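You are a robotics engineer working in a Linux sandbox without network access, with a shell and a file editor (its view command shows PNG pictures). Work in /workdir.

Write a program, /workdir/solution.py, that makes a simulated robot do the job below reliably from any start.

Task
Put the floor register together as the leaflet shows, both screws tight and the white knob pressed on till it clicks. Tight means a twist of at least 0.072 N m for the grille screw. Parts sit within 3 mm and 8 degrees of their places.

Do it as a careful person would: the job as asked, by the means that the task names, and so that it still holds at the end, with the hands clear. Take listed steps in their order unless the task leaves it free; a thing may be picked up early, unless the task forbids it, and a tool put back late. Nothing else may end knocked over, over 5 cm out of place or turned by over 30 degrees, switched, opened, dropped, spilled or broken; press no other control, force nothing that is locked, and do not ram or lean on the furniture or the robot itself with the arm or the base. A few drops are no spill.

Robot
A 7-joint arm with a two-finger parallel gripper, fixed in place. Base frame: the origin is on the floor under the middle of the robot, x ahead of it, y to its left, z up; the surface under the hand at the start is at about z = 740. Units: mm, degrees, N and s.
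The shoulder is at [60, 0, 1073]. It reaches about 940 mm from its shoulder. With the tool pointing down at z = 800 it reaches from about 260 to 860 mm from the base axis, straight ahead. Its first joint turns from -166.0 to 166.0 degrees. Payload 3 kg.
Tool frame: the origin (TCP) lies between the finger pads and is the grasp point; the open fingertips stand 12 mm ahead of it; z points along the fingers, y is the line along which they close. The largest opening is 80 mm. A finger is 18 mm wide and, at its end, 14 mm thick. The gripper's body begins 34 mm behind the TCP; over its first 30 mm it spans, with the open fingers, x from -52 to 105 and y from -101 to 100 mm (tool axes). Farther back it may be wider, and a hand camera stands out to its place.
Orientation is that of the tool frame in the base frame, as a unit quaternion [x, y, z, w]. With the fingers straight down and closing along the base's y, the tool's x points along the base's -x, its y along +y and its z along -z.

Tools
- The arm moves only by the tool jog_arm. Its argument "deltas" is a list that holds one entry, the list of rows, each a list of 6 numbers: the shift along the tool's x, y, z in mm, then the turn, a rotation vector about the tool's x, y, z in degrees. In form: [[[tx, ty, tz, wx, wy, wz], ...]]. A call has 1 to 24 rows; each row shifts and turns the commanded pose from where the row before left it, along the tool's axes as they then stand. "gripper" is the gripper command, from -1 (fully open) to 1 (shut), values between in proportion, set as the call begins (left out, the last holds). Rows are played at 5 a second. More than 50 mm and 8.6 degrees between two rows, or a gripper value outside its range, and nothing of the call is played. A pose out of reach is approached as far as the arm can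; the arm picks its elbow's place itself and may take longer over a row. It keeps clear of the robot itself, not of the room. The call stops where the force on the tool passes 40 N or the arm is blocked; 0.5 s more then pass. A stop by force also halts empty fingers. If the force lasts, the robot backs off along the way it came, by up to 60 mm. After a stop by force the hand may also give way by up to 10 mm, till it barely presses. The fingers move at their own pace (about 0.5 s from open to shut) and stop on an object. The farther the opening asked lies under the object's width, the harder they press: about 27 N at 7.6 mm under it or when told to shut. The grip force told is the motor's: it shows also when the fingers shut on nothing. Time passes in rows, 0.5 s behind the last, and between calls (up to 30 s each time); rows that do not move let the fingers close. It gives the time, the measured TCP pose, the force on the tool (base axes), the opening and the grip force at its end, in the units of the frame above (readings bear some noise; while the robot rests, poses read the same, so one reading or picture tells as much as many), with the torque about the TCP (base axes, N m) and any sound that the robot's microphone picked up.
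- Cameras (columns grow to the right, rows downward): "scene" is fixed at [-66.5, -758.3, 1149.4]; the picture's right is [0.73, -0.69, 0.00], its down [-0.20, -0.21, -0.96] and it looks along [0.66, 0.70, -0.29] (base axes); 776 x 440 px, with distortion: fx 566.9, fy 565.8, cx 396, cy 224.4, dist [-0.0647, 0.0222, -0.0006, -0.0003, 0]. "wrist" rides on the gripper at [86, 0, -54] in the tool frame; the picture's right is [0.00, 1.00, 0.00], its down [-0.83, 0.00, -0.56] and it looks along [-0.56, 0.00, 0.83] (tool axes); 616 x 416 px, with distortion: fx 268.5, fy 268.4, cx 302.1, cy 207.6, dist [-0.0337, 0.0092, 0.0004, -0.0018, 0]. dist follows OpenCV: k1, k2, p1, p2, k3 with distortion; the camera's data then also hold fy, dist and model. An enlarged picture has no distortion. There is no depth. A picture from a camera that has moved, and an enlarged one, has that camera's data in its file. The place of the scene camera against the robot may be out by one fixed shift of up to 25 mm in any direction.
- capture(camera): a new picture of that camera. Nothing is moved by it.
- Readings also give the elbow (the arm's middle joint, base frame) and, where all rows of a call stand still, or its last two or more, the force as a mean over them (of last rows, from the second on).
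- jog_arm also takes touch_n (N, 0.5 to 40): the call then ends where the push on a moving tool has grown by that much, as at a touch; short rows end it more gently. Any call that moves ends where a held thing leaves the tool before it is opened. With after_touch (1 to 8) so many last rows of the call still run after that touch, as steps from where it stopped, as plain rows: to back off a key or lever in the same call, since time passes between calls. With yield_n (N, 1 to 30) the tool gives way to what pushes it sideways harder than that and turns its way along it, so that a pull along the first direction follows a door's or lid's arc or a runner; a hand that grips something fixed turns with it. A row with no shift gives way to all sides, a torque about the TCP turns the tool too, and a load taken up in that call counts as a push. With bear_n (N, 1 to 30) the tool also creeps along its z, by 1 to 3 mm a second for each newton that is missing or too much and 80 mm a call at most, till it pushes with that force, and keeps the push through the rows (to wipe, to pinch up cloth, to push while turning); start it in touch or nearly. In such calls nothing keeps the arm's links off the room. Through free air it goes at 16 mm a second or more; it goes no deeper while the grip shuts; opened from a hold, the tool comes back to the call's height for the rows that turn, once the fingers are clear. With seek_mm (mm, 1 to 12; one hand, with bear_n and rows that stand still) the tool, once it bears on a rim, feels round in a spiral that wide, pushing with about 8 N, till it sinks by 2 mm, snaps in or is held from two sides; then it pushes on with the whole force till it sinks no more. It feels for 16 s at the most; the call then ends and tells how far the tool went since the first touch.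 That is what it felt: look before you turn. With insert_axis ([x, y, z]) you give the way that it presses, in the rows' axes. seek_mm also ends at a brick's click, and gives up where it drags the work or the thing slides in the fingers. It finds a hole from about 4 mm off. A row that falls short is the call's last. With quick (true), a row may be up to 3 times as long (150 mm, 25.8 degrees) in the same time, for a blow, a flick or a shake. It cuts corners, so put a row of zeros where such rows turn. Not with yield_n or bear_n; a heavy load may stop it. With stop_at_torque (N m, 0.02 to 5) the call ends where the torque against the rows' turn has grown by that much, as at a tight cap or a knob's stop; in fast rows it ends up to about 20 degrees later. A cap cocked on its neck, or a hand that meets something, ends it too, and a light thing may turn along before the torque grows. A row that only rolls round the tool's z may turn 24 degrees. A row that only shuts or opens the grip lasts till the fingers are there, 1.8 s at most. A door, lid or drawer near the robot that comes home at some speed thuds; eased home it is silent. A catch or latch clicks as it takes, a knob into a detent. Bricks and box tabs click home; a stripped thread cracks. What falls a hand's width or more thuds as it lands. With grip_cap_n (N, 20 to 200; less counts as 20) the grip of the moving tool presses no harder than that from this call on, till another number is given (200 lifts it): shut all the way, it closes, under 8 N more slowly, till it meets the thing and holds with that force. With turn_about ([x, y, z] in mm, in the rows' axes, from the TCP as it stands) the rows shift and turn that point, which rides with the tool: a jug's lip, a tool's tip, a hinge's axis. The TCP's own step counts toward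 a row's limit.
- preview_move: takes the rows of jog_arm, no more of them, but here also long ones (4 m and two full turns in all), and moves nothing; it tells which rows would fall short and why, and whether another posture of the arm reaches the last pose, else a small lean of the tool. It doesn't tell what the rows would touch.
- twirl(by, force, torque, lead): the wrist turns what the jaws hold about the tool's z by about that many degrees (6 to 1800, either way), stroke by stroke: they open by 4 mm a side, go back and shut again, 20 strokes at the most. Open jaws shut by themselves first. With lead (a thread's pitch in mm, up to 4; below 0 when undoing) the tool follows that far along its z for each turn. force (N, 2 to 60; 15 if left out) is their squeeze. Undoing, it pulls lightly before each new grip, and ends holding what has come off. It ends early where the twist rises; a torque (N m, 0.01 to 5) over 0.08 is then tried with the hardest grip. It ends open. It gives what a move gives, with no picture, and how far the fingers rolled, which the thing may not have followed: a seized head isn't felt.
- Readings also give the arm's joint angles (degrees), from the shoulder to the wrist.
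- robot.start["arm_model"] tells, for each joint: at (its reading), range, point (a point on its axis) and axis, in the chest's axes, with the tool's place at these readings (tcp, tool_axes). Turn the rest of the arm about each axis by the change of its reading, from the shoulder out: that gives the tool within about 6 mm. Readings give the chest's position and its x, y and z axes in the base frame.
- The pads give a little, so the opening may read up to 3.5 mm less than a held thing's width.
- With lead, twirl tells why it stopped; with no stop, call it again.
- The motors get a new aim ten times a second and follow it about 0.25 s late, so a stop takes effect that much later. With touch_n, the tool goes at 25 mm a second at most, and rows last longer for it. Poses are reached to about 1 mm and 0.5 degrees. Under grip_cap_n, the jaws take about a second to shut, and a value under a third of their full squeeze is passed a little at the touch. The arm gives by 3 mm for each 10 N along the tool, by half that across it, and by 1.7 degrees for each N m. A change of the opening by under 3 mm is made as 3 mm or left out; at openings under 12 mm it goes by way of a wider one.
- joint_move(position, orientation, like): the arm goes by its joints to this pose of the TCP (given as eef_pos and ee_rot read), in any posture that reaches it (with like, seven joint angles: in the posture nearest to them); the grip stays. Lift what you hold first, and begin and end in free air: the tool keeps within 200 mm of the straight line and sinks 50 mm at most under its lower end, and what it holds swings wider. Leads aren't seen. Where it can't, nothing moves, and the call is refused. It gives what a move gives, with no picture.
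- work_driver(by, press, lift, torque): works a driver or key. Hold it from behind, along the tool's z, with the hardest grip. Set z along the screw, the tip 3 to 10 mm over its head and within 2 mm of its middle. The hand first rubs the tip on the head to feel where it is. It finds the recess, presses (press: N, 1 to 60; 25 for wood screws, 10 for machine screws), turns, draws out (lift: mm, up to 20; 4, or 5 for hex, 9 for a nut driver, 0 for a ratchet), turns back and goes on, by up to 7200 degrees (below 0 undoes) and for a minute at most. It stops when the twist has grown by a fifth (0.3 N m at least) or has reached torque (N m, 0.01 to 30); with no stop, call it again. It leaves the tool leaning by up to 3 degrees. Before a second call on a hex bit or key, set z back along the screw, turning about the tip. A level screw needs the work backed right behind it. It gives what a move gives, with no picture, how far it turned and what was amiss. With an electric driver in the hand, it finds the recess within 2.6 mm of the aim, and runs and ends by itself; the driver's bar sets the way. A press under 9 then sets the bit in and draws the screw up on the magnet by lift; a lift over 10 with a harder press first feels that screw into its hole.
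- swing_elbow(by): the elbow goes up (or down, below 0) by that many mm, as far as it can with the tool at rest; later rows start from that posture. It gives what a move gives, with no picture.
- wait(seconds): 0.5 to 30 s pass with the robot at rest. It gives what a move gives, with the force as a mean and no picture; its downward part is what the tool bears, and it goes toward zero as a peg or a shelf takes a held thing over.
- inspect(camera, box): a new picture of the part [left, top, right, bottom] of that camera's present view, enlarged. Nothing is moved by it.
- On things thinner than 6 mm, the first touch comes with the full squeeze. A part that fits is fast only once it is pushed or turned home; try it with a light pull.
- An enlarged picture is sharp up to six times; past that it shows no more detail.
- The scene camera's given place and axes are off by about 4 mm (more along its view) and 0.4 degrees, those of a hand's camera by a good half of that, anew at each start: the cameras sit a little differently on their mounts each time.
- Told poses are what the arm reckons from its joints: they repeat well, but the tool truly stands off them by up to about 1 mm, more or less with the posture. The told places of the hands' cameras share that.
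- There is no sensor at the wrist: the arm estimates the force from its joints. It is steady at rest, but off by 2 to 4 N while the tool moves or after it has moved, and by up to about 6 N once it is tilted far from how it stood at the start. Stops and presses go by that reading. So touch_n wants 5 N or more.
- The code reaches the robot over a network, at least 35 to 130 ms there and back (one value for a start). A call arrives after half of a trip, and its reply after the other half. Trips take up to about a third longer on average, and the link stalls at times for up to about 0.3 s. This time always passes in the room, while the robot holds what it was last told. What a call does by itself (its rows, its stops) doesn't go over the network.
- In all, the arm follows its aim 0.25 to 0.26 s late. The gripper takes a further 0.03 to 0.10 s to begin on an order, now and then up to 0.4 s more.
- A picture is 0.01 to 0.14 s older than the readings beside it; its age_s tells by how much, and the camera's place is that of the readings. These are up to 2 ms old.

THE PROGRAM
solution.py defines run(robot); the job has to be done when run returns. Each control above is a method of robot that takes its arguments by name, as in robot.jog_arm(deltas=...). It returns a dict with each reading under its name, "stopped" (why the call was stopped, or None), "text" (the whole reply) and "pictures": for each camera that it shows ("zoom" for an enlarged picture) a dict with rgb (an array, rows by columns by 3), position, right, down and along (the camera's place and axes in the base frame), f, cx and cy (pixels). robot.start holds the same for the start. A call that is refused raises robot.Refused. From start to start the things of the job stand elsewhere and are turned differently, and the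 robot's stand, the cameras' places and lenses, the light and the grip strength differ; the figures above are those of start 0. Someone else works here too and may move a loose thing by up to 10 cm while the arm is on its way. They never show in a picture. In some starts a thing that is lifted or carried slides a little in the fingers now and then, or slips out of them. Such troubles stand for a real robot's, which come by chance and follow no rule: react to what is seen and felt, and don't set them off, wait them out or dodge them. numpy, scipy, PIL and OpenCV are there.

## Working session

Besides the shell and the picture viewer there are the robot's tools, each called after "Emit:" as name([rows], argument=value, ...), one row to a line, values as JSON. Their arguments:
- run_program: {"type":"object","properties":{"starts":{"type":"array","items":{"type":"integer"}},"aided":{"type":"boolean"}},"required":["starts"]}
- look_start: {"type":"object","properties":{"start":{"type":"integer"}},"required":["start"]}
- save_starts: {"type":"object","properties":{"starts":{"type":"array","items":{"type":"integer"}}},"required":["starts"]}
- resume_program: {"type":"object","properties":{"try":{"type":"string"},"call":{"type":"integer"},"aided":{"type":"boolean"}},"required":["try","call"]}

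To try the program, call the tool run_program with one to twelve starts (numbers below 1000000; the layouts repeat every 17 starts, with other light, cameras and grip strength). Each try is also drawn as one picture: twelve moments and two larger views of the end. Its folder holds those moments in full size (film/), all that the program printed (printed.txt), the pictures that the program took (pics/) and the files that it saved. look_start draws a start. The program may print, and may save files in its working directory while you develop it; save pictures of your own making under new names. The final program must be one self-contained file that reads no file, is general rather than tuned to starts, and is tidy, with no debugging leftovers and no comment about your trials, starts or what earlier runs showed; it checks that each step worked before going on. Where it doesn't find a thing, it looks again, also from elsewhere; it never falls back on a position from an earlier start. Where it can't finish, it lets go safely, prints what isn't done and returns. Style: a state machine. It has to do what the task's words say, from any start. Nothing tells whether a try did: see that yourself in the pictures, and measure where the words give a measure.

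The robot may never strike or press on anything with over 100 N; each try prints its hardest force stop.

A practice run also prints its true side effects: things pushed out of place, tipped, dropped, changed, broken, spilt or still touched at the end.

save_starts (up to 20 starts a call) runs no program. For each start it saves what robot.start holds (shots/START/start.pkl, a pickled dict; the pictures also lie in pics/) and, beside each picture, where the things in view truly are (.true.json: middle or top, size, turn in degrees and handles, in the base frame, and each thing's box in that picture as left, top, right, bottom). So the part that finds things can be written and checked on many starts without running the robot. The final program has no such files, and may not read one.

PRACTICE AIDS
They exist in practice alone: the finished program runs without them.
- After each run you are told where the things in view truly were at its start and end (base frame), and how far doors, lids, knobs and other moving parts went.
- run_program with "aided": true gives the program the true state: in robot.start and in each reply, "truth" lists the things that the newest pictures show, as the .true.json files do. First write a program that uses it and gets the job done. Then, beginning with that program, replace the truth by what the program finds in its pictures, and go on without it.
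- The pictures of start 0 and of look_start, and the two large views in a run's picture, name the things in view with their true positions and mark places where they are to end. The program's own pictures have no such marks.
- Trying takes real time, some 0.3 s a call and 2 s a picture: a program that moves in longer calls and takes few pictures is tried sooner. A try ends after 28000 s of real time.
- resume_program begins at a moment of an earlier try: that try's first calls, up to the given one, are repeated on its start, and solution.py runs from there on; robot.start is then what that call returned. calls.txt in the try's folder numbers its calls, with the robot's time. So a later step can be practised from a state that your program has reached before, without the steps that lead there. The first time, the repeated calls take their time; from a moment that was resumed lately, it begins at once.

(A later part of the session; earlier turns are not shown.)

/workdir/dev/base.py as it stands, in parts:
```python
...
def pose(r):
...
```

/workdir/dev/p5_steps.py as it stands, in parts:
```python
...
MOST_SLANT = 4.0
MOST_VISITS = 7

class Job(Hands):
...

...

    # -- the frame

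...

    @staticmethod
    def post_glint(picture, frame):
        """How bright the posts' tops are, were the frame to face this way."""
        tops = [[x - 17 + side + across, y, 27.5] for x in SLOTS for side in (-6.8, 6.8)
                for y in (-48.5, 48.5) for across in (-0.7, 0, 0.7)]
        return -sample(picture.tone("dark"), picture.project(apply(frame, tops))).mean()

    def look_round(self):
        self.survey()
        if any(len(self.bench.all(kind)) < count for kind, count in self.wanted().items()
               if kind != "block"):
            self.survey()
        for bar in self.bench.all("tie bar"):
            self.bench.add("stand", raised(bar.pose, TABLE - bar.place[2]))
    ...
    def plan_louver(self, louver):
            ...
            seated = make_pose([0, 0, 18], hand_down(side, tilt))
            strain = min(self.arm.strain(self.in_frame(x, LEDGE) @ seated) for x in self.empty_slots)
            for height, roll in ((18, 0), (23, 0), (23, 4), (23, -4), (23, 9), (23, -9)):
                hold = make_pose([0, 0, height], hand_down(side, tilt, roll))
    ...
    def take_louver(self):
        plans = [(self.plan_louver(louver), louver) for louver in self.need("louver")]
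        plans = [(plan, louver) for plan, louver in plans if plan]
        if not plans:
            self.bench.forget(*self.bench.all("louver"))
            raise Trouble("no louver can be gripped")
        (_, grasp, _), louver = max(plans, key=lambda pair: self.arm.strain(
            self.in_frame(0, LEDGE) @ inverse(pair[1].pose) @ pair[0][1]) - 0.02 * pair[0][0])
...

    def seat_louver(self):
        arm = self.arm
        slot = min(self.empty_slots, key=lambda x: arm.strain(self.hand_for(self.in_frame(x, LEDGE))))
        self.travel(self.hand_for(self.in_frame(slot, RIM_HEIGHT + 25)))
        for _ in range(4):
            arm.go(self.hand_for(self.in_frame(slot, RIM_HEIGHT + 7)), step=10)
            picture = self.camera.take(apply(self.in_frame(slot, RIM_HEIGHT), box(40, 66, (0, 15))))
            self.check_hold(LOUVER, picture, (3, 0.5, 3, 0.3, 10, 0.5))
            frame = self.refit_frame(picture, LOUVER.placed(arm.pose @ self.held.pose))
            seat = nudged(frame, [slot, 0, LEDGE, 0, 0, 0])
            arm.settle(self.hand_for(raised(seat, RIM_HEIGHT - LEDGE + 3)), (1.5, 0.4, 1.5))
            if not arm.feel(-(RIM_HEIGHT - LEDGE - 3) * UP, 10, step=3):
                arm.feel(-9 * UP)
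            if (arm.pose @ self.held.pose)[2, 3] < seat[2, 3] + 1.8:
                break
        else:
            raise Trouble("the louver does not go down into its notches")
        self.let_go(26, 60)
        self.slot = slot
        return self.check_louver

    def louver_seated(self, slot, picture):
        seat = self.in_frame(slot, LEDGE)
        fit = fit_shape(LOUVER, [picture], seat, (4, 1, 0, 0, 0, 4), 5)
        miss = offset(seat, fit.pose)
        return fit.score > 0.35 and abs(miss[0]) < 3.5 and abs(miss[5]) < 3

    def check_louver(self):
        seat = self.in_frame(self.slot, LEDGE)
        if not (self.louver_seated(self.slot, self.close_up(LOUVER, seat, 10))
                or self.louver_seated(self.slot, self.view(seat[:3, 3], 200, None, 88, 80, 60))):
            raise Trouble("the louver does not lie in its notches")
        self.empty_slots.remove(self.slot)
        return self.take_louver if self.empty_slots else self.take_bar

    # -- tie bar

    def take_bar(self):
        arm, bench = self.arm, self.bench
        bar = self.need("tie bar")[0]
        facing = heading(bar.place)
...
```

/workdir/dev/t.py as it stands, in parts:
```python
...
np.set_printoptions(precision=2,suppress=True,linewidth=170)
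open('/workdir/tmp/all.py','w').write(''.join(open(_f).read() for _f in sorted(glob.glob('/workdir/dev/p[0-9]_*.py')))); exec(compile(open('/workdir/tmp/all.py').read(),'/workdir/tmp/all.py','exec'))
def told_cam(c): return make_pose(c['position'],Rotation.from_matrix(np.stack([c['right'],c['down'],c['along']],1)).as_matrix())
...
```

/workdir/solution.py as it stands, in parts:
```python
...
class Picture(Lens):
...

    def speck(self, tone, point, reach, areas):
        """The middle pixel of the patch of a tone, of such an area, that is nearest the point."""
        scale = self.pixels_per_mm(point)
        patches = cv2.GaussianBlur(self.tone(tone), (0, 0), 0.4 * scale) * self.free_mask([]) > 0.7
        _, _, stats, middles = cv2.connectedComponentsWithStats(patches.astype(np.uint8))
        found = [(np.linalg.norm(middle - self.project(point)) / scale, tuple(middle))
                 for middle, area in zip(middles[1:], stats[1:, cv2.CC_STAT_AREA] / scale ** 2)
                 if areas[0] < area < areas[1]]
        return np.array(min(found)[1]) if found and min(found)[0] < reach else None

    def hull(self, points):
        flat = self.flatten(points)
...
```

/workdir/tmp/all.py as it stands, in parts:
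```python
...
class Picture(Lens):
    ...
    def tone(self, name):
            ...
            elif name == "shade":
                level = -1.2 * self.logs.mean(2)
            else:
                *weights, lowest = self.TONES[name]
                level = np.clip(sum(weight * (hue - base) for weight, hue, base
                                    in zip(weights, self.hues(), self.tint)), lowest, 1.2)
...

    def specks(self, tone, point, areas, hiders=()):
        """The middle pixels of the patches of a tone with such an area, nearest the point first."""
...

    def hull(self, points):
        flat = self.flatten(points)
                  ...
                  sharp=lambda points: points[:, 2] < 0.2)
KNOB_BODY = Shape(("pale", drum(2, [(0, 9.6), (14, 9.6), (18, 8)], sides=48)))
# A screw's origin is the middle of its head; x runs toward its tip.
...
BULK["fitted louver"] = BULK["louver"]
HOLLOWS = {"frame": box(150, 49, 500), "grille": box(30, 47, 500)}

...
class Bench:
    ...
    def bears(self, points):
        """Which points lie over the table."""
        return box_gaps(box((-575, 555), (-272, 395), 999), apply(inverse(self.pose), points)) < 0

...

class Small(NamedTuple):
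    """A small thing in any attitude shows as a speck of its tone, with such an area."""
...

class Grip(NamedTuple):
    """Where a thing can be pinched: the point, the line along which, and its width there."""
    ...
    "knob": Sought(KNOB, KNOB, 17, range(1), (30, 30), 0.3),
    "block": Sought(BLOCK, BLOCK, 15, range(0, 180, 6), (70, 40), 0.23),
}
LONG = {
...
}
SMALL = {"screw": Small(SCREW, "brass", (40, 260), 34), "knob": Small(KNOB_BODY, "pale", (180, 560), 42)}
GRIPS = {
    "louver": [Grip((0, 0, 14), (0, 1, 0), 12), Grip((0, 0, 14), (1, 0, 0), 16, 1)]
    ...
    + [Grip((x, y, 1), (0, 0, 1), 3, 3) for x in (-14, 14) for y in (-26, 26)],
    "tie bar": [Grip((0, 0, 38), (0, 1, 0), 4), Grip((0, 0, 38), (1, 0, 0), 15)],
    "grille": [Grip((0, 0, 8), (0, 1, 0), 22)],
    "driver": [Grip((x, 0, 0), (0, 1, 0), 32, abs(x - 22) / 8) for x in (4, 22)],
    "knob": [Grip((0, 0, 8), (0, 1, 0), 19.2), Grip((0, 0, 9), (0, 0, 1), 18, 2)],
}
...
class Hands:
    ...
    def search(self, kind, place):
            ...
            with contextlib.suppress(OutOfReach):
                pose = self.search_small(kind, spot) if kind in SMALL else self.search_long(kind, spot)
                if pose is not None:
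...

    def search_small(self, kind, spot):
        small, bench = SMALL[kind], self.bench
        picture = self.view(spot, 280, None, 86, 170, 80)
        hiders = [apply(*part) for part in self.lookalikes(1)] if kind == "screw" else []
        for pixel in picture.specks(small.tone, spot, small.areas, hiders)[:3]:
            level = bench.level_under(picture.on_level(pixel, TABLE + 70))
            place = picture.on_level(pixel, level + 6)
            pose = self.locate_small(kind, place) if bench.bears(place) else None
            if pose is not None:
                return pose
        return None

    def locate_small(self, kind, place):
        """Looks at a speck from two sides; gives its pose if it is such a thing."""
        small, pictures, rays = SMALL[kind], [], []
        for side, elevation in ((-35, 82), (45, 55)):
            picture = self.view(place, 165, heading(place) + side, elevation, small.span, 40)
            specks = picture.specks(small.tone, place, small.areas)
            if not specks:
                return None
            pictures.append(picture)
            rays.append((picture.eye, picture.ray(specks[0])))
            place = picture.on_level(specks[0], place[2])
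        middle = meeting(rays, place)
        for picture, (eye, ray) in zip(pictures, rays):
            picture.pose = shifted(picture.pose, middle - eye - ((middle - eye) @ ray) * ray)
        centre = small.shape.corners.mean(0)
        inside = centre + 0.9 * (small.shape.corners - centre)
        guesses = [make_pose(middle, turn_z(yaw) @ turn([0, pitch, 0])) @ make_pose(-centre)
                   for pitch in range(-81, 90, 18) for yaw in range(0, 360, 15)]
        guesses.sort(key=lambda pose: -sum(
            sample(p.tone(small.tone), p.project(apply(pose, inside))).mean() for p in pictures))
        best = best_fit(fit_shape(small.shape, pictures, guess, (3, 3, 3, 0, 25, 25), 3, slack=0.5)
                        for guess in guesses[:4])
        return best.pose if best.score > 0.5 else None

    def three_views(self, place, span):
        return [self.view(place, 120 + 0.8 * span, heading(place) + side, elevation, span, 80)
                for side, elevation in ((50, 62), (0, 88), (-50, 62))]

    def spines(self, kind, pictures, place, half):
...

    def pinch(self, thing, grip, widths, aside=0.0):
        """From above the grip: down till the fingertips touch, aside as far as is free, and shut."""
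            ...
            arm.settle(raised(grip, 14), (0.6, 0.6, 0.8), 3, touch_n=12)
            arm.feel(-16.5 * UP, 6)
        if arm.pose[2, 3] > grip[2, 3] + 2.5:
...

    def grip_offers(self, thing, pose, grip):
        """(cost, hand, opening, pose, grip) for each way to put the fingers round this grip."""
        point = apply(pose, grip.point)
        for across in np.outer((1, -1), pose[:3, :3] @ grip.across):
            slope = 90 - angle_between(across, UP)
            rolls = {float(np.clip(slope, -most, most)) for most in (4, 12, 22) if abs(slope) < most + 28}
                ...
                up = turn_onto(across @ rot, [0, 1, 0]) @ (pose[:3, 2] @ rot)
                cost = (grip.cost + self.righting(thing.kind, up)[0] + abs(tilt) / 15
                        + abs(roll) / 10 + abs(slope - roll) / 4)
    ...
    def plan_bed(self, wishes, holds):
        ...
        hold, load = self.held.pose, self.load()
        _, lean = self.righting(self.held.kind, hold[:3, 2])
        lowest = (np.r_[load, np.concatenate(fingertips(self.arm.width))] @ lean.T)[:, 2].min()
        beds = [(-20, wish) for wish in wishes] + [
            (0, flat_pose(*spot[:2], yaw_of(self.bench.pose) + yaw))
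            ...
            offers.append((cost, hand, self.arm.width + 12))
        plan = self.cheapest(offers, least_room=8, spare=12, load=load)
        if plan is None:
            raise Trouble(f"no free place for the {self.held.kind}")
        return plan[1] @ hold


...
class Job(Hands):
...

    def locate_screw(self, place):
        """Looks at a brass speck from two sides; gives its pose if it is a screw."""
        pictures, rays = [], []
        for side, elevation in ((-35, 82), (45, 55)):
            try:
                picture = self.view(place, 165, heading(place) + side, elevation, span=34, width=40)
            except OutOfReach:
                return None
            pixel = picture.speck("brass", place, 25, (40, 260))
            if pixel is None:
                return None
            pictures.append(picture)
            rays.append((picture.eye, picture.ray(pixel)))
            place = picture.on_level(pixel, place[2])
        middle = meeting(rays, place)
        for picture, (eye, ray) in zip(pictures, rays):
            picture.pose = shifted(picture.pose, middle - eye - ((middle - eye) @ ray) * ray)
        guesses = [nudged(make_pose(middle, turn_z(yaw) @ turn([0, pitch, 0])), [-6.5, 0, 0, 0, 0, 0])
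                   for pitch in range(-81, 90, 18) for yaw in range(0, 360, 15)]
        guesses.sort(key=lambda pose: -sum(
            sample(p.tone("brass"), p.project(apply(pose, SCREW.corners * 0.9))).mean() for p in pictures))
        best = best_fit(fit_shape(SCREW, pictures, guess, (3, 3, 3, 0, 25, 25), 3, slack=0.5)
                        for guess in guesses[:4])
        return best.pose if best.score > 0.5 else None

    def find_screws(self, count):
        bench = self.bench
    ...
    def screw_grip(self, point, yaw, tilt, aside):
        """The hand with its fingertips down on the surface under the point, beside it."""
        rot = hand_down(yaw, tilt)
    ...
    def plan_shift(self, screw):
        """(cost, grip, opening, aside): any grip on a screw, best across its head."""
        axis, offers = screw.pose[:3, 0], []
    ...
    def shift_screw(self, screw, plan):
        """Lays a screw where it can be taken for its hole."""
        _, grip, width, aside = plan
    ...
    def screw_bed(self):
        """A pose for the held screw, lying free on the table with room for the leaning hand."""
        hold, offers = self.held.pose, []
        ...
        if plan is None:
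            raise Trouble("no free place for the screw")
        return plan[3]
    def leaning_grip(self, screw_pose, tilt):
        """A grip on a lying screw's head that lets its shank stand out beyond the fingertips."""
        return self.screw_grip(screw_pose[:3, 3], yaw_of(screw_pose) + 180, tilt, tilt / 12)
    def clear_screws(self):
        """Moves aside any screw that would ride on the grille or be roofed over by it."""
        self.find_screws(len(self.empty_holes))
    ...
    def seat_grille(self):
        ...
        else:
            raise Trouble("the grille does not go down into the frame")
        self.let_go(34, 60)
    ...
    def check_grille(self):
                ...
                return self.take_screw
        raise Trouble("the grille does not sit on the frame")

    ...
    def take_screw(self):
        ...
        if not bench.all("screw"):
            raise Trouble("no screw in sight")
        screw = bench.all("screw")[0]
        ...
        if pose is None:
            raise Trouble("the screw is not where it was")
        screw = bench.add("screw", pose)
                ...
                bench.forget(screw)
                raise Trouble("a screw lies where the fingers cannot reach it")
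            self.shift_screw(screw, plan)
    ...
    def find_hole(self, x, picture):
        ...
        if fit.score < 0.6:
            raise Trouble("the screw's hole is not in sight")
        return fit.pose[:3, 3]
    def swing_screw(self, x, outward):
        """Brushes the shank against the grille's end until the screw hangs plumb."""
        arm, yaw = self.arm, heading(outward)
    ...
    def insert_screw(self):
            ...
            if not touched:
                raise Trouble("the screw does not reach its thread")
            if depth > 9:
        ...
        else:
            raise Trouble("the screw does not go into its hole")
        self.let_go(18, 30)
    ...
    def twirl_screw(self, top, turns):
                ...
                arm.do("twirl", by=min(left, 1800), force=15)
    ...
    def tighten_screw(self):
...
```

View /workdir/tmp/a.png

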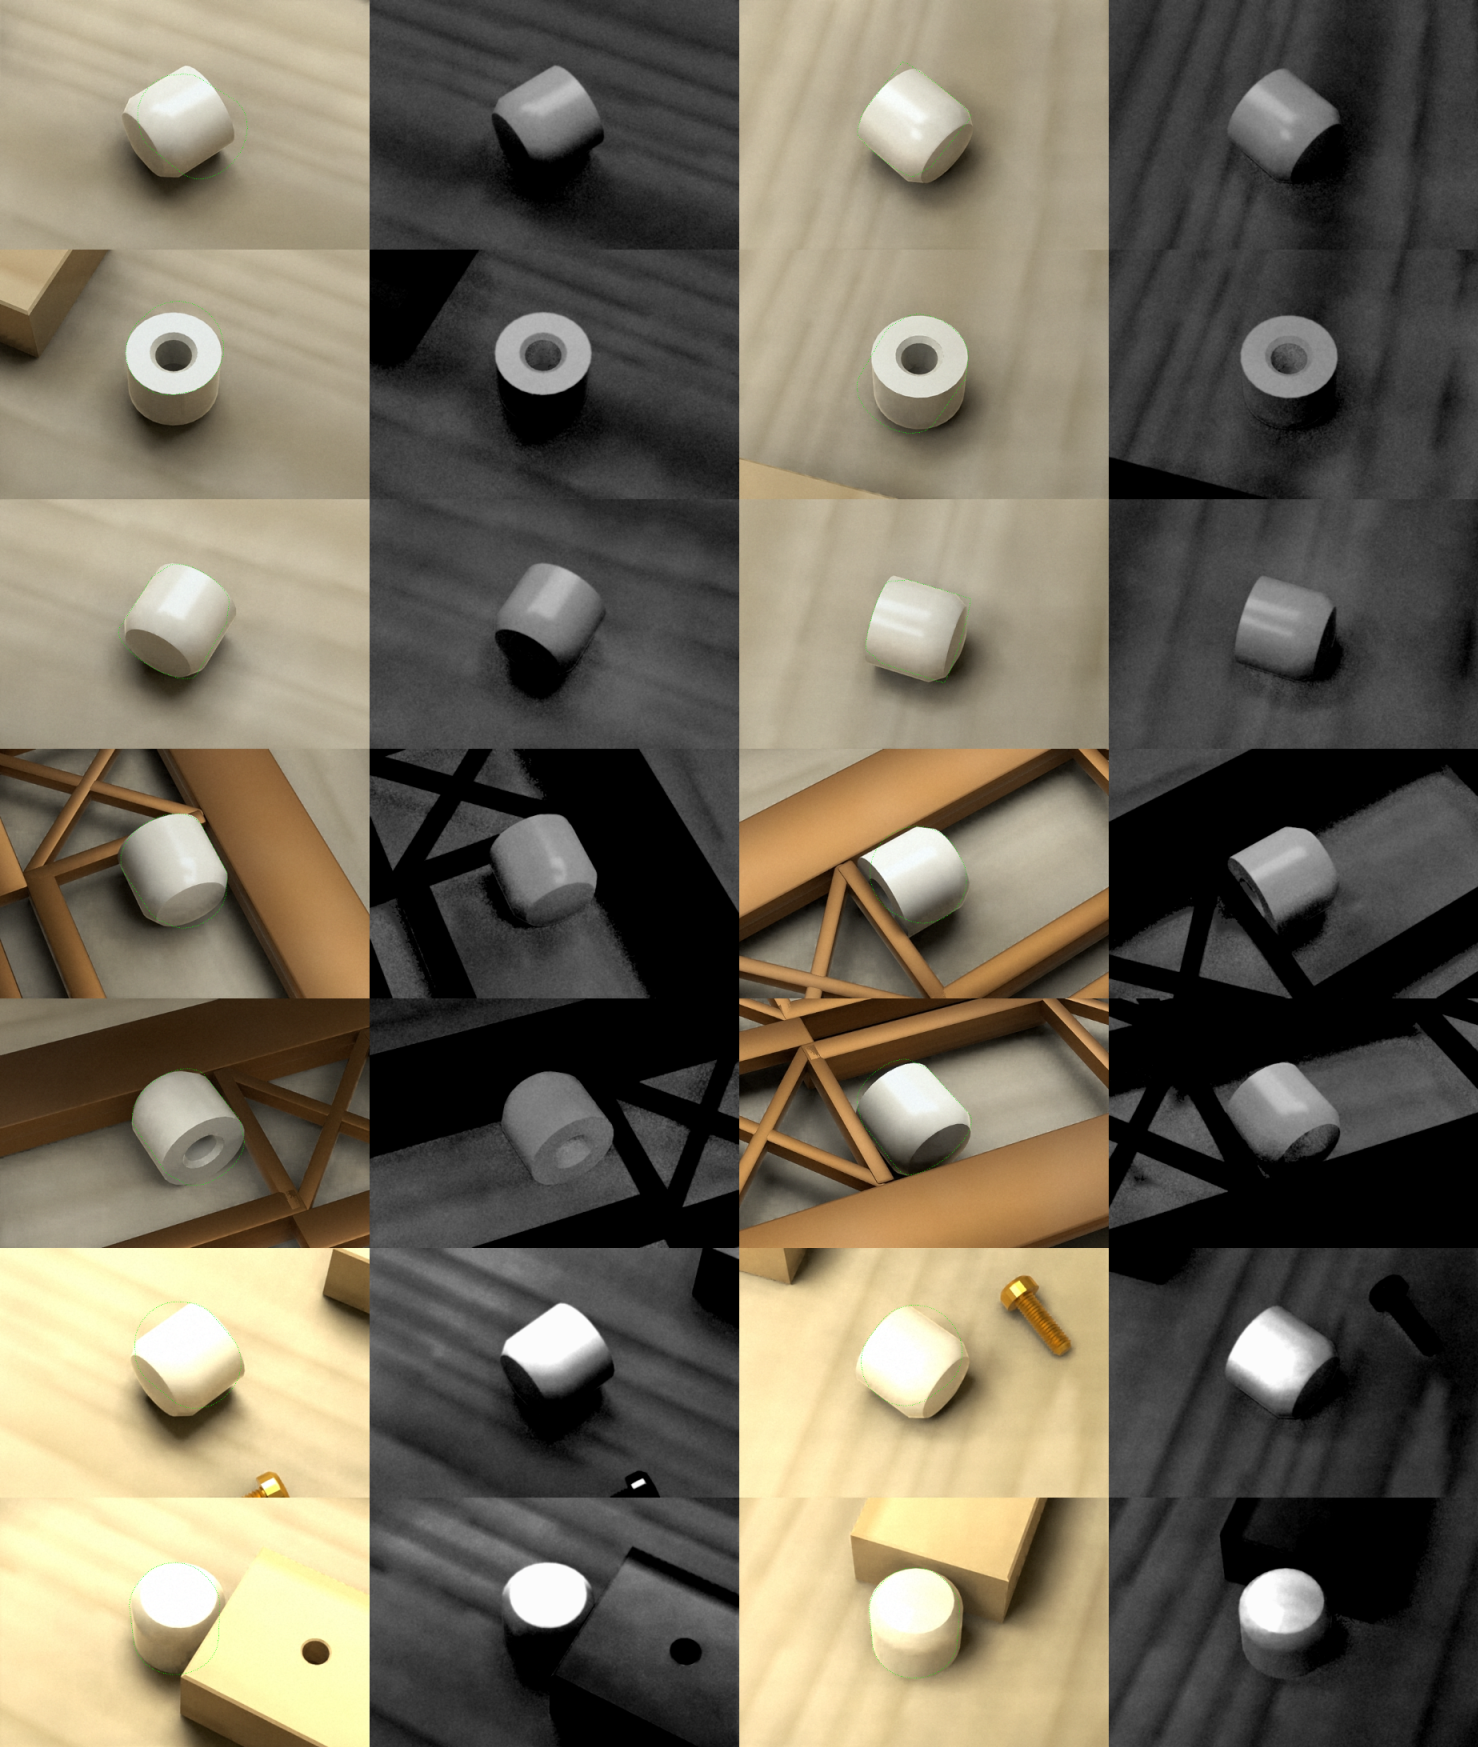

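```bash
cd /workdir && python3 - <<'E'
import sys; sys.path.insert(0,'/workdir/dev')
from ed import *
rep('''                level = -1.2 * self.logs.mean(2)
''','''                level = -1.2 * self.logs.mean(2)
            elif name == "white":
                level = 2.2 * self.logs[..., 2]
''')
rep('''KNOB_BODY = Shape(("pale"''','''KNOB_BODY = Shape(("white"''')
E
cat > tmp/k3.py <<'E'
exec(open('/workdir/dev/t.py').read())
ims=[]; rng=np.random.default_rng(0)
for s in (138,142):
    d=f'/workdir/runs/045_start{s}'
    T=[p for p in takes(d) if isinstance(p.step,tuple)]
    for k,t in pickle.load(open(d+'/truth.pkl','rb'))[:5 if s==138 else 2]:
        t=t[0]; place=np.array(t['centre'],float); pics=T[3*k:3*k+3]
        plan=Plan(pics[:1],make_pose(place*[1,1,0]+[0,0,757]),(40,40),1); m=plan.search(KNOB,range(1),7,(30,30),2,0.1)
        middle=m[0][0][:3,3]+[0,0,9.4] if m else place+rng.uniform(-3,3,3)
        G=[make_pose(middle, turn_z(yaw) @ turn([0, pitch, 0])) @ make_pose([0,0,-9]) for pitch,st in ((0,360),(45,60),(90,20),(135,60),(180,360)) for yaw in range(0, 360, st)]
        t0=time.time(); F=[fit_shape(KNOB_BODY,pics,g,(4,4,4,12,12,0),5,slack=.45) for g in G]
        i=int(np.argmax([f.score for f in F])); f=F[i]
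        others=[g.score for g in F if angle_between(g.pose[:3,2],f.pose[:3,2])>30]
        print(s,k,t['tilt'],[round(x[1],2) for x in m],'mid',middle-place,'best',i,round(f.score,2),f.pose[:3,2],apply(f.pose,[0,0,9])-place,'other',round(max(others,default=0),2),round(time.time()-t0,1))
        for p in pics[1:]:
            ims.append(draw(p,p.rgb,KNOB_BODY,f.pose)[90:330,190:430])
sheet(ims,7)
E
python3 tmp/k3.py
```

```text
138 0 90 [0.5] mid [ 0.   2.  -0.6] best 16 0.7 [-0.86  0.5  -0.06] [-0.25  1.84 -0.53] other 0.61 0.9
138 1 180 [0.45] mid [-1.   2.   0.4] best 29 0.74 [-0.12 -0.03 -0.99] [-1.01  1.26  0.17] other 0.67 0.8
138 2 90 [0.45] mid [ 0.   3.  -0.6] best 15 0.67 [-0.99  0.14 -0.02] [-0.28  1.67 -1.24] other 0.55 0.8
138 3 90 [0.53, 0.13] mid [-1.   1.  -0.6] best 25 0.57 [ 0.3  -0.19 -0.93] [-1.06  1.09 -1.34] other 0.57 0.8
138 4 90 [0.47, 0.15] mid [ 0.   0.  -0.6] best 9 0.57 [0.93 0.23 0.27] [ 1.95  1.28 -0.81] other 0.52 0.8
142 0 90 [0.79, 0.15] mid [ 3.   1.  -0.6] best 14 0.69 [-0.93  0.35 -0.06] [ 1.03 -0.06  1.02] other 0.61 0.8
142 1 0 [] mid [ 0.82 -1.38 -2.75] best 31 0.63 [-0.02  0.04 -1.  ] [ 0.75  1.19 -2.87] other 0.56 0.7
```

View /workdir/tmp/a.png

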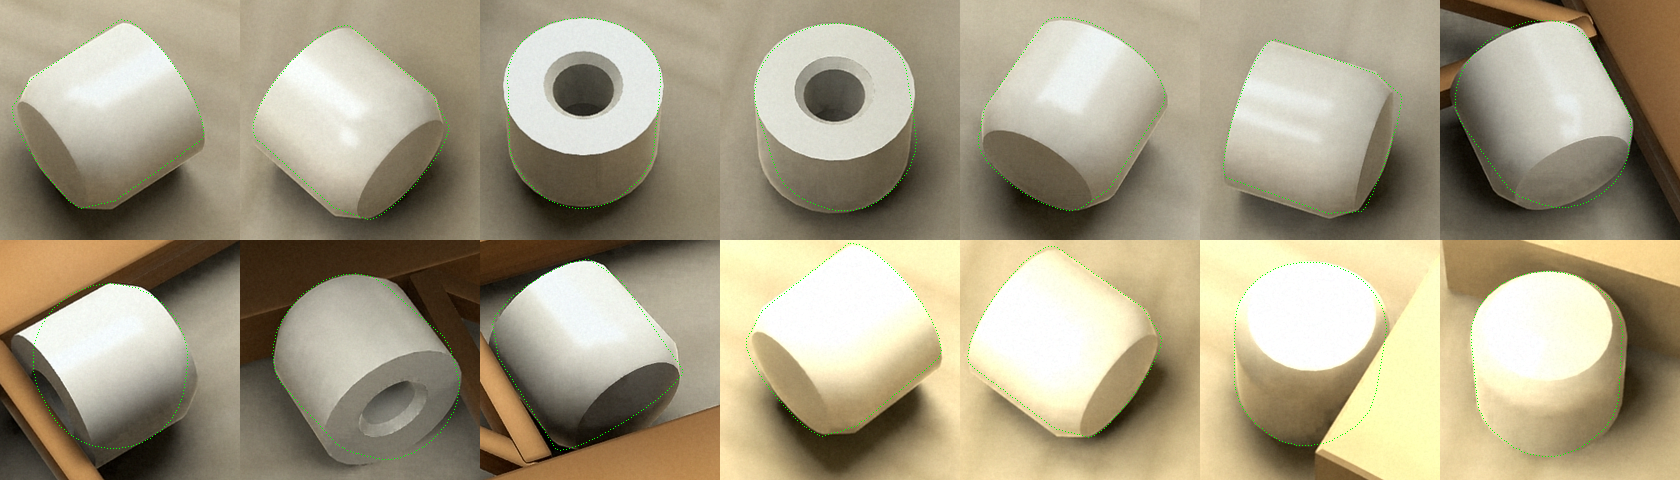

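```bash
cd /workdir && cat > tmp/k3.py <<'E'
exec(open('/workdir/dev/t.py').read())
ims=[]; rng=np.random.default_rng(0)
for s in (138,142):
    d=f'/workdir/runs/045_start{s}'
    T=[p for p in takes(d) if isinstance(p.step,tuple)]
    for k,t in pickle.load(open(d+'/truth.pkl','rb'))[:5]:
        t=t[0]; place=np.array(t['centre'],float); pics=T[3*k:3*k+3]
        if s==142 and k: pics=pics[1:]
        middle=place+rng.uniform(-3,3,3); t0=time.time()
        def each(g):
            fs=[fit_shape(KNOB_BODY,[p],g,(4,4,4,0,0,0),5,slack=.3) for p in pics]
            return np.mean([f.score for f in fs]),g,fs
        G=[make_pose(middle, turn_z(yaw) @ turn([0, pitch, 0])) @ make_pose([0,0,-9]) for pitch,st in ((0,360),(30,60),(60,30),(90,10),(120,30),(150,60),(180,360)) for yaw in range(0, 360, st)]
        F=sorted(map(each,G),key=lambda r:-r[0]); sc,g,fs=F[0]
        others=[r[0] for r in F if angle_between(r[1][:3,2],g[:3,2])>35]
        c=meeting([(p.eye,unit(apply(f.pose,[0,0,9])-p.eye)) for p,f in zip(pics,fs)],middle)
        print(s,k,t['tilt'],'best',round(sc,2),g[:3,2],c-place,'other',round(max(others,default=0),2),round(time.time()-t0,1))
        if s==138 or k<2:
          for p,f in zip(pics[-2:],fs[-2:]): ims.append(draw(p,p.rgb,KNOB_BODY,f.pose)[90:330,190:430])
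sheet(ims,7)
E
python3 tmp/k3.py
```

```text
138 0 90 best 0.76 [-0.87  0.5   0.  ] [-0.4   2.07  0.02] other 0.64 1.8
138 1 180 best 0.9 [ 0.  0. -1.] [-0.59  1.39 -0.93] other 0.82 1.8
138 2 90 best 0.61 [-0.98  0.17  0.  ] [-0.54  1.8  -0.76] other 0.57 1.7
138 3 90 best 0.57 [-0. -1.  0.] [-0.97  1.85 -2.4 ] other 0.52 1.8
138 4 90 best 0.64 [-0.98 -0.17  0.  ] [ 0.13  0.48 -0.76] other 0.58 2.0
142 0 90 best 0.65 [-0.94  0.34  0.  ] [1.33 0.4  0.44] other 0.59 2.1
142 1 0 best 0.7 [ 0.  0. -1.] [ 0.79  0.94 -3.49] other 0.57 1.4
142 2 0 best 0.7 [ 0.  0. -1.] [ 0.83  1.11 -4.12] other 0.59 1.4
142 3 0 best 0.7 [ 0.  0. -1.] [ 0.64  1.13 -4.04] other 0.58 1.4
142 4 0 best 0.71 [ 0.  0. -1.] [ 0.57  1.37 -3.81] other 0.56 1.4
```

View /workdir/tmp/a.png

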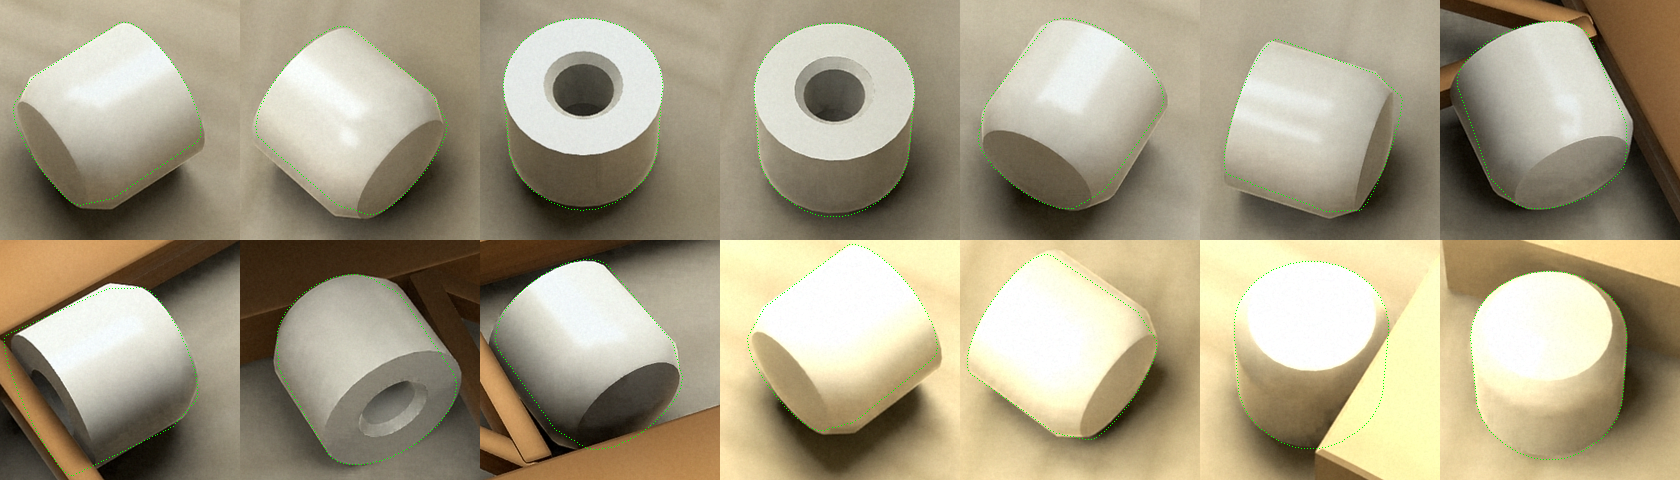

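```bash
cd /workdir && cat > tmp/k4.py <<'E'
exec(open('/workdir/dev/t.py').read())
cases=[]
dirs={(138,0):[-.86,.5,0],(138,1):[0,0,-1],(138,2):[-.99,.13,0],(138,4):[.99,.1,0],(142,0):[-.93,.37,0],(142,1):[0,0,1]}
for (s,k),a in dirs.items():
    d=f'/workdir/runs/045_start{s}'; T=[p for p in takes(d) if isinstance(p.step,tuple)]
    place=np.array(pickle.load(open(d+'/truth.pkl','rb'))[k][1][0]['centre'],float)
    for p in T[3*k+1:3*k+3]:
        g=make_pose(place+[0,1.3,-.3],turn_onto(UP,a))@make_pose([0,0,-9]); cases.append(([p],g))
make=lambda a,b,c,e:Shape(("white",drum(2,[(0,a),(c,b),(18,e)],sides=48)))
x,poses=measure(make,[9.8,10,14,8.1],cases,spread=(1.5,1.5,1.5,0.01,0.01,0),reach=3,rounds=4,slack=.35)
sheet([draw(c[0][0],c[0][0].rgb,make(*x),q)[90:330,190:430] for c,q in zip(cases,poses)],6)
E
python3 tmp/k4.py
```

```text
0 [ 9.88 10.03 14.06  7.75] [0.62, 0.72, 0.95, 0.96, 0.62, 0.77, 0.44, 0.43, 0.6, 0.72, 0.54, 0.73]
1 [ 9.9  10.04 14.14  7.42] [0.65, 0.74, 0.95, 0.96, 0.64, 0.79, 0.44, 0.4, 0.63, 0.75, 0.59, 0.86]
2 [ 9.91 10.05 14.29  7.15] [0.66, 0.76, 0.95, 0.96, 0.66, 0.81, 0.46, 0.39, 0.64, 0.77, 0.59, 0.85]
3 [ 9.92 10.04 14.42  6.92] [0.67, 0.78, 0.95, 0.96, 0.71, 0.81, 0.46, 0.4, 0.65, 0.79, 0.58, 0.86]
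```

View /workdir/tmp/a.png

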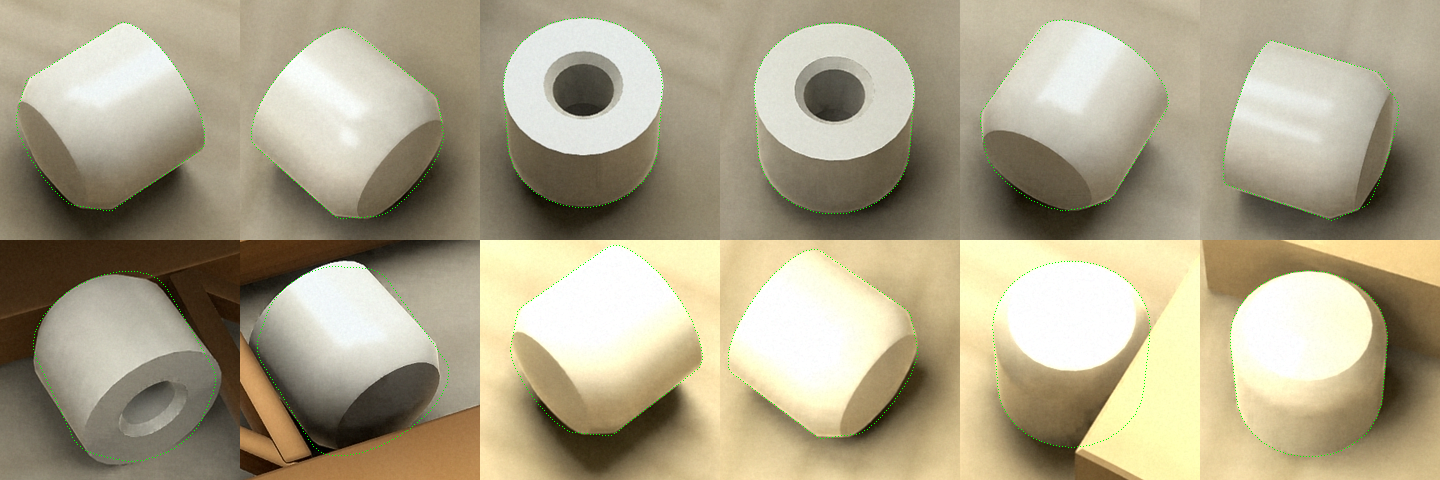

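```bash
cd /workdir && cat > tmp/e2.py <<'E'
import sys; sys.path.insert(0,'/workdir/dev')
from ed import *
rep('[(0, 9.6), (14, 9.6), (18, 8)], sides=48','[(0, 9.95), (14.2, 10), (18, 7.6)], sides=48')
between('class Small(NamedTuple)','class Grip(NamedTuple)','')
between('SMALL = {"screw"','GRIPS = {','')
rep('''    "block": Sought(BLOCK''','''    "screw": Sought(SCREW, SCREW, 6, range(0, 360, 30), (25, 25), 0.3),
    "block": Sought(BLOCK''')
rep('''    "tie bar": [Grip((0, 0, 38), (0, 1, 0), 4), Grip((0, 0, 38), (1, 0, 0), 15)],''',
'''    "tie bar": [Grip((0, 0, 36), (0, 1, 0), 4), Grip((0, 0, 49), (1, 0, 0), 5.5),
                Grip((0, 0, 34), (1, 0, 0), 15, 6)],''')
rep('Grip((0, 0, 8), (0, 1, 0), 19.2)','Grip((0, 0, 8), (0, 1, 0), 19.5)')
between('    def specks(self','    def hull(self','''    def speck(self, tone, point, reach, areas):
        """The middle pixel of the patch of a tone, of such an area, that is nearest the point."""
        scale = self.pixels_per_mm(point)
        patches = cv2.GaussianBlur(self.tone(tone), (0, 0), 0.4 * scale) * self.free_mask([]) > 0.7
        _, _, stats, middles = cv2.connectedComponentsWithStats(patches.astype(np.uint8))
        found = [(np.linalg.norm(middle - self.project(point)) / scale, tuple(middle))
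                 for middle, area in zip(middles[1:], stats[1:, cv2.CC_STAT_AREA] / scale ** 2)
                 if areas[0] < area < areas[1]]
        return np.array(min(found)[1]) if found and min(found)[0] < reach else None

''')
rep('''self.search_small(kind, spot) if kind in SMALL else self.search_long(kind, spot)''','''self.search_long(kind, spot) if kind in LONG else self.search_small(kind, spot)''')
between('    def search_small(self','    def three_views(self','''    def search_small(self, kind, spot):
        sought, bench = SOUGHT[kind], self.bench
        picture = self.view(spot, 300, None, 86, 170, 80)
        hiders = [apply(*part) for part in self.lookalikes(1)] if kind == "screw" else []
        plan = Plan([picture], make_pose(spot + sought.level * UP), (200, 200), 1, hiders)
        for pose, _ in plan.search(sought.mark, sought.yaws, 5, sought.apart, 3, 0.8 * sought.least):
            pixel = picture.project(apply(pose, sought.mark.middle * [1, 1, 0]))
            level = bench.level_under(picture.on_level(pixel, TABLE + 70))
            place = picture.on_level(pixel, level + sought.level)
            if bench.bears(place):
                pose = self.locate_screw(place) if kind == "screw" else self.locate_knob(place - 7.5 * UP)
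                if pose is not None:
                    return pose
        return None

    def locate_screw(self, place):
        """Looks at a brass speck from two sides; gives its pose if it is a screw."""
        pictures, rays = [], []
        for side, elevation in ((-35, 82), (45, 55)):
            try:
                picture = self.view(place, 165, heading(place) + side, elevation, span=34, width=40)
            except OutOfReach:
                return None
            pixel = picture.speck("brass", place, 25, (40, 260))
            if pixel is None:
                return None
            pictures.append(picture)
            rays.append((picture.eye, picture.ray(pixel)))
            place = picture.on_level(pixel, place[2])
        middle = meeting(rays, place)
        for picture, (eye, ray) in zip(pictures, rays):
            picture.pose = shifted(picture.pose, middle - eye - ((middle - eye) @ ray) * ray)
        guesses = [nudged(make_pose(middle, turn_z(yaw) @ turn([0, pitch, 0])), [-6.5, 0, 0, 0, 0, 0])
                   for pitch in range(-81, 90, 18) for yaw in range(0, 360, 15)]
        guesses.sort(key=lambda pose: -sum(
            sample(p.tone("brass"), p.project(apply(pose, SCREW.corners * 0.9))).mean() for p in pictures))
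        best = best_fit(fit_shape(SCREW, pictures, guess, (3, 3, 3, 0, 25, 25), 3, slack=0.5)
                        for guess in guesses[:4])
        return best.pose if best.score > 0.5 else None

    def locate_knob(self, middle):
        """Looks at a white speck from three sides; gives its pose if it is the knob."""
        pictures, fits = self.three_views(middle, 42), []
        for pitch, pace in ((0, 360), (30, 60), (60, 30), (90, 10), (120, 30), (150, 60), (180, 360)):
            for yaw in range(0, 360, pace):
                rot = turn_z(yaw) @ turn([0, pitch, 0])
                each = [fit_shape(KNOB_BODY, [picture], make_pose(middle - 9 * rot[:, 2], rot),
                                  (4, 4, 4, 0, 0, 0), 6, slack=0.3) for picture in pictures]
                rays = [(picture.eye, unit(apply(fit.pose, [0, 0, 9]) - picture.eye))
                        for picture, fit in zip(pictures, each)]
                score = np.mean([fit.score for fit in each]) + 0.05 * (pitch % 90 == 0)
                fits.append(Fit(make_pose(meeting(rays, middle), rot), score, 0))
        best = best_fit(fits)
        middle, rot = best.pose[:3, 3], best.pose[:3, :3]
        if abs(rot[2, 2]) > 0.99:
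            face = middle + drum(2, [(9, 1.5), (9, 6.2)])
            bore, ring = sample(pictures[1].tone("white"), pictures[1].project(face)).reshape(2, -1).mean(1)
            rot = turn([0, 180 * (bore < ring - 0.4), 0])
        return make_pose(middle - 9 * rot[:, 2], rot) if best.score > 0.5 else None

''')
rep('''    def pinch(self, thing, grip, widths, aside=0.0):''','''    def pinch(self, thing, grip, widths, aside=0.0, sink=2.5):''')
rep('''arm.feel(-16.5 * UP, 6)''','''arm.feel(-(14 + sink) * UP, 6)''')
between('    @staticmethod\n    def righting','    def grip_offers','''    @staticmethod
    def righting(kind, up, turns):
        """(cost, turn): of these turns of the hand, the one that brings the tool's up nearest to up."""
        leans = np.degrees(np.arccos(np.clip(turns[:, 2] @ up, -1, 1)))
        costs = leans / (2 if kind == "tie bar" else 6) + 3 * np.abs(turns[:, 2, 1])
        return costs.min(), turns[costs.argmin()]

''')
rep('''        point = apply(pose, grip.point)
        for across''','''        point = apply(pose, grip.point)
        turns = LAYING_TURNS[LAYING_TURNS[:, 2, 0] > -(grip.point[2] + 18) / 100]
        for across''')
rep('self.righting(thing.kind, up)[0]','self.righting(thing.kind, up, turns)[0]')
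rep('''        _, lean = self.righting(self.held.kind, hold[:3, 2])
        lowest = (np.r_[load, np.concatenate(fingertips(self.arm.width))] @ lean.T)[:, 2].min()
''','''        low, body = np.r_[load, np.concatenate(fingertips(self.arm.width))], hand_skin(20)
        spare = (body[body[:, 2] < -15] @ LAYING_TURNS[:, 2].T).min(0) - (low @ LAYING_TURNS[:, 2].T).min(0)
        _, lean = self.righting(self.held.kind, hold[:3, 2], LAYING_TURNS[spare > 4.5])
        lowest = (low @ lean[2]).min()
''')
rep('''plan = self.cheapest(offers, least_room=8, spare=12, load=load)''','''plan = self.cheapest(offers, least_room=4, spare=8, load=load)''')
rep('''        return plan[1] @ hold
''','''        return plan[1] @ hold
''')

# ---- job
between('MOST_VISITS = 7','    # -- the frame','''MOST_VISITS = 9


class Job(Hands):
    """A state machine: each step does one thing, checks it and names the next step.

    A step that names none leaves the choice to next_task.
    """

    def __init__(self, robot):
        super().__init__(robot)
        self.frame, self.grille = None, None
        self.fitted = {}
        self.empty_holes = list(HOLES)
        self.loose_heads = {}
        self.driver_home = None
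        self.done = set()

    def wanted(self):
        counts = {"grille": 1, "tie bar": 1, "driver": 1, "louver": len(self.empty_slots()),
                  "knob": 1, "block": 1}
        return {kind: 0 if kind in self.done else count for kind, count in counts.items()}

    def empty_slots(self):
        return [x for x in SLOTS if x not in self.fitted]

    def in_frame(self, x, z):
        return nudged(self.frame, [x, 0, z, 0, 0, 0])

''')
rep('''            self.survey()
        for bar in self.bench.all("tie bar"):
            self.bench.add("stand", raised(bar.pose, TABLE - bar.place[2]))
        return self.take_louver
''','''            self.survey()
        for bar in self.bench.all("tie bar"):
            self.note_stand(bar)
''')
rep('for x in self.empty_slots)\n            for height','for x in self.empty_slots())\n            for height')
rep('''        plans = [(self.plan_louver(louver), louver) for louver in self.need("louver")]
        plans = [(plan, louver) for plan, louver in plans if plan]
        if not plans:
            self.bench.forget(*self.bench.all("louver"))
            raise Trouble("no louver can be gripped")
''','''        louvers = self.need("louver")
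        plans = [(self.plan_louver(louver), louver) for louver in louvers]
        plans = [(plan, louver) for plan, louver in plans if plan]
        if not plans:
            raise self.lose(self.chance.choice(louvers), "no louver lies handy")
''')
between('    def seat_louver(self):',None,'''    def seat_louver(self):
        arm = self.arm
        slot = min(self.empty_slots(), key=lambda x: arm.strain(self.hand_for(self.in_frame(x, LEDGE))))
        self.travel(self.hand_for(self.in_frame(slot, RIM_HEIGHT + 25)))
        for _ in range(4):
            arm.go(self.hand_for(self.in_frame(slot, RIM_HEIGHT + 7)), step=10)
            picture = self.camera.take(apply(self.in_frame(slot, RIM_HEIGHT), box(40, 66, (0, 15))))
            self.check_hold(ROD, picture, (3, 0.5, 3, 2, 0, 0.3), least=0.6)
            frame = self.refit_frame(picture, LOUVER.placed(arm.pose @ self.held.pose))
            seat = nudged(frame, [slot, 0, LEDGE, 0, 0, 0])
            arm.settle(self.hand_for(raised(seat, RIM_HEIGHT - LEDGE + 3)), (1.5, 0.4, 1.5))
            if not arm.feel(-(RIM_HEIGHT - LEDGE - 3) * UP, 10, step=3):
                arm.feel(-9 * UP)
            if (arm.pose @ self.held.pose)[2, 3] < seat[2, 3] + 1.8:
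                break
        else:
            raise Trouble("the louver does not go down into its notches")
        self.let_go(26, 60)
        if not self.louver_seated(slot, self.close_up(LOUVER, seat, 10)):
            raise Trouble("the louver is not seen in its notches")
        self.note_fitted("louver", self.in_frame(slot, LEDGE))

    def louver_seated(self, slot, picture):
        seat = self.in_frame(slot, LEDGE)
        fit = fit_shape(LOUVER, [picture], seat, (4, 1, 0, 0, 0, 4), 5)
        miss = offset(seat, fit.pose)
        return fit.score > 0.35 and abs(miss[0]) < 3.5 and abs(miss[5]) < 3

    def check_louvers(self):
        picture = self.view(self.in_frame(0, LEDGE)[:3, 3], 290, yaw_of(self.bench.pose) + 90, 88, 175, 80)
        for slot in SLOTS:
            if not (self.louver_seated(slot, picture) or self.louver_seated(
                    slot, self.view(self.in_frame(slot, LEDGE)[:3, 3], 200, None, 88, 80, 60))):
                self.bench.forget(self.fitted[slot])
                self.stray = Thing("louver", self.fitted.pop(slot).pose)
                raise Trouble("a louver does not lie in its notches")
        return self.take_bar

    # -- tie bar

    def note_stand(self, bar):
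        """A bar that is off the table sits in its stand."""
        if bar.place[2] > TABLE + 2.5:
            self.bench.forget(*self.bench.all("stand"))
            self.bench.add("stand", raised(bar.pose, TABLE - bar.place[2]))

    def plan_bar(self, bar):
        offers = []
        for end, tilt in itertools.product((0, 180), (0, -10)):
            hold = make_pose([0, 0, 37], hand_down(end, tilt))
            strain = min(self.arm.strain(self.bar_seat(way) @ hold) for way in (0, 180))
            offers.append((abs(tilt) / 4 + 6 * strain ** 2, bar.pose @ hold, 26, hold))
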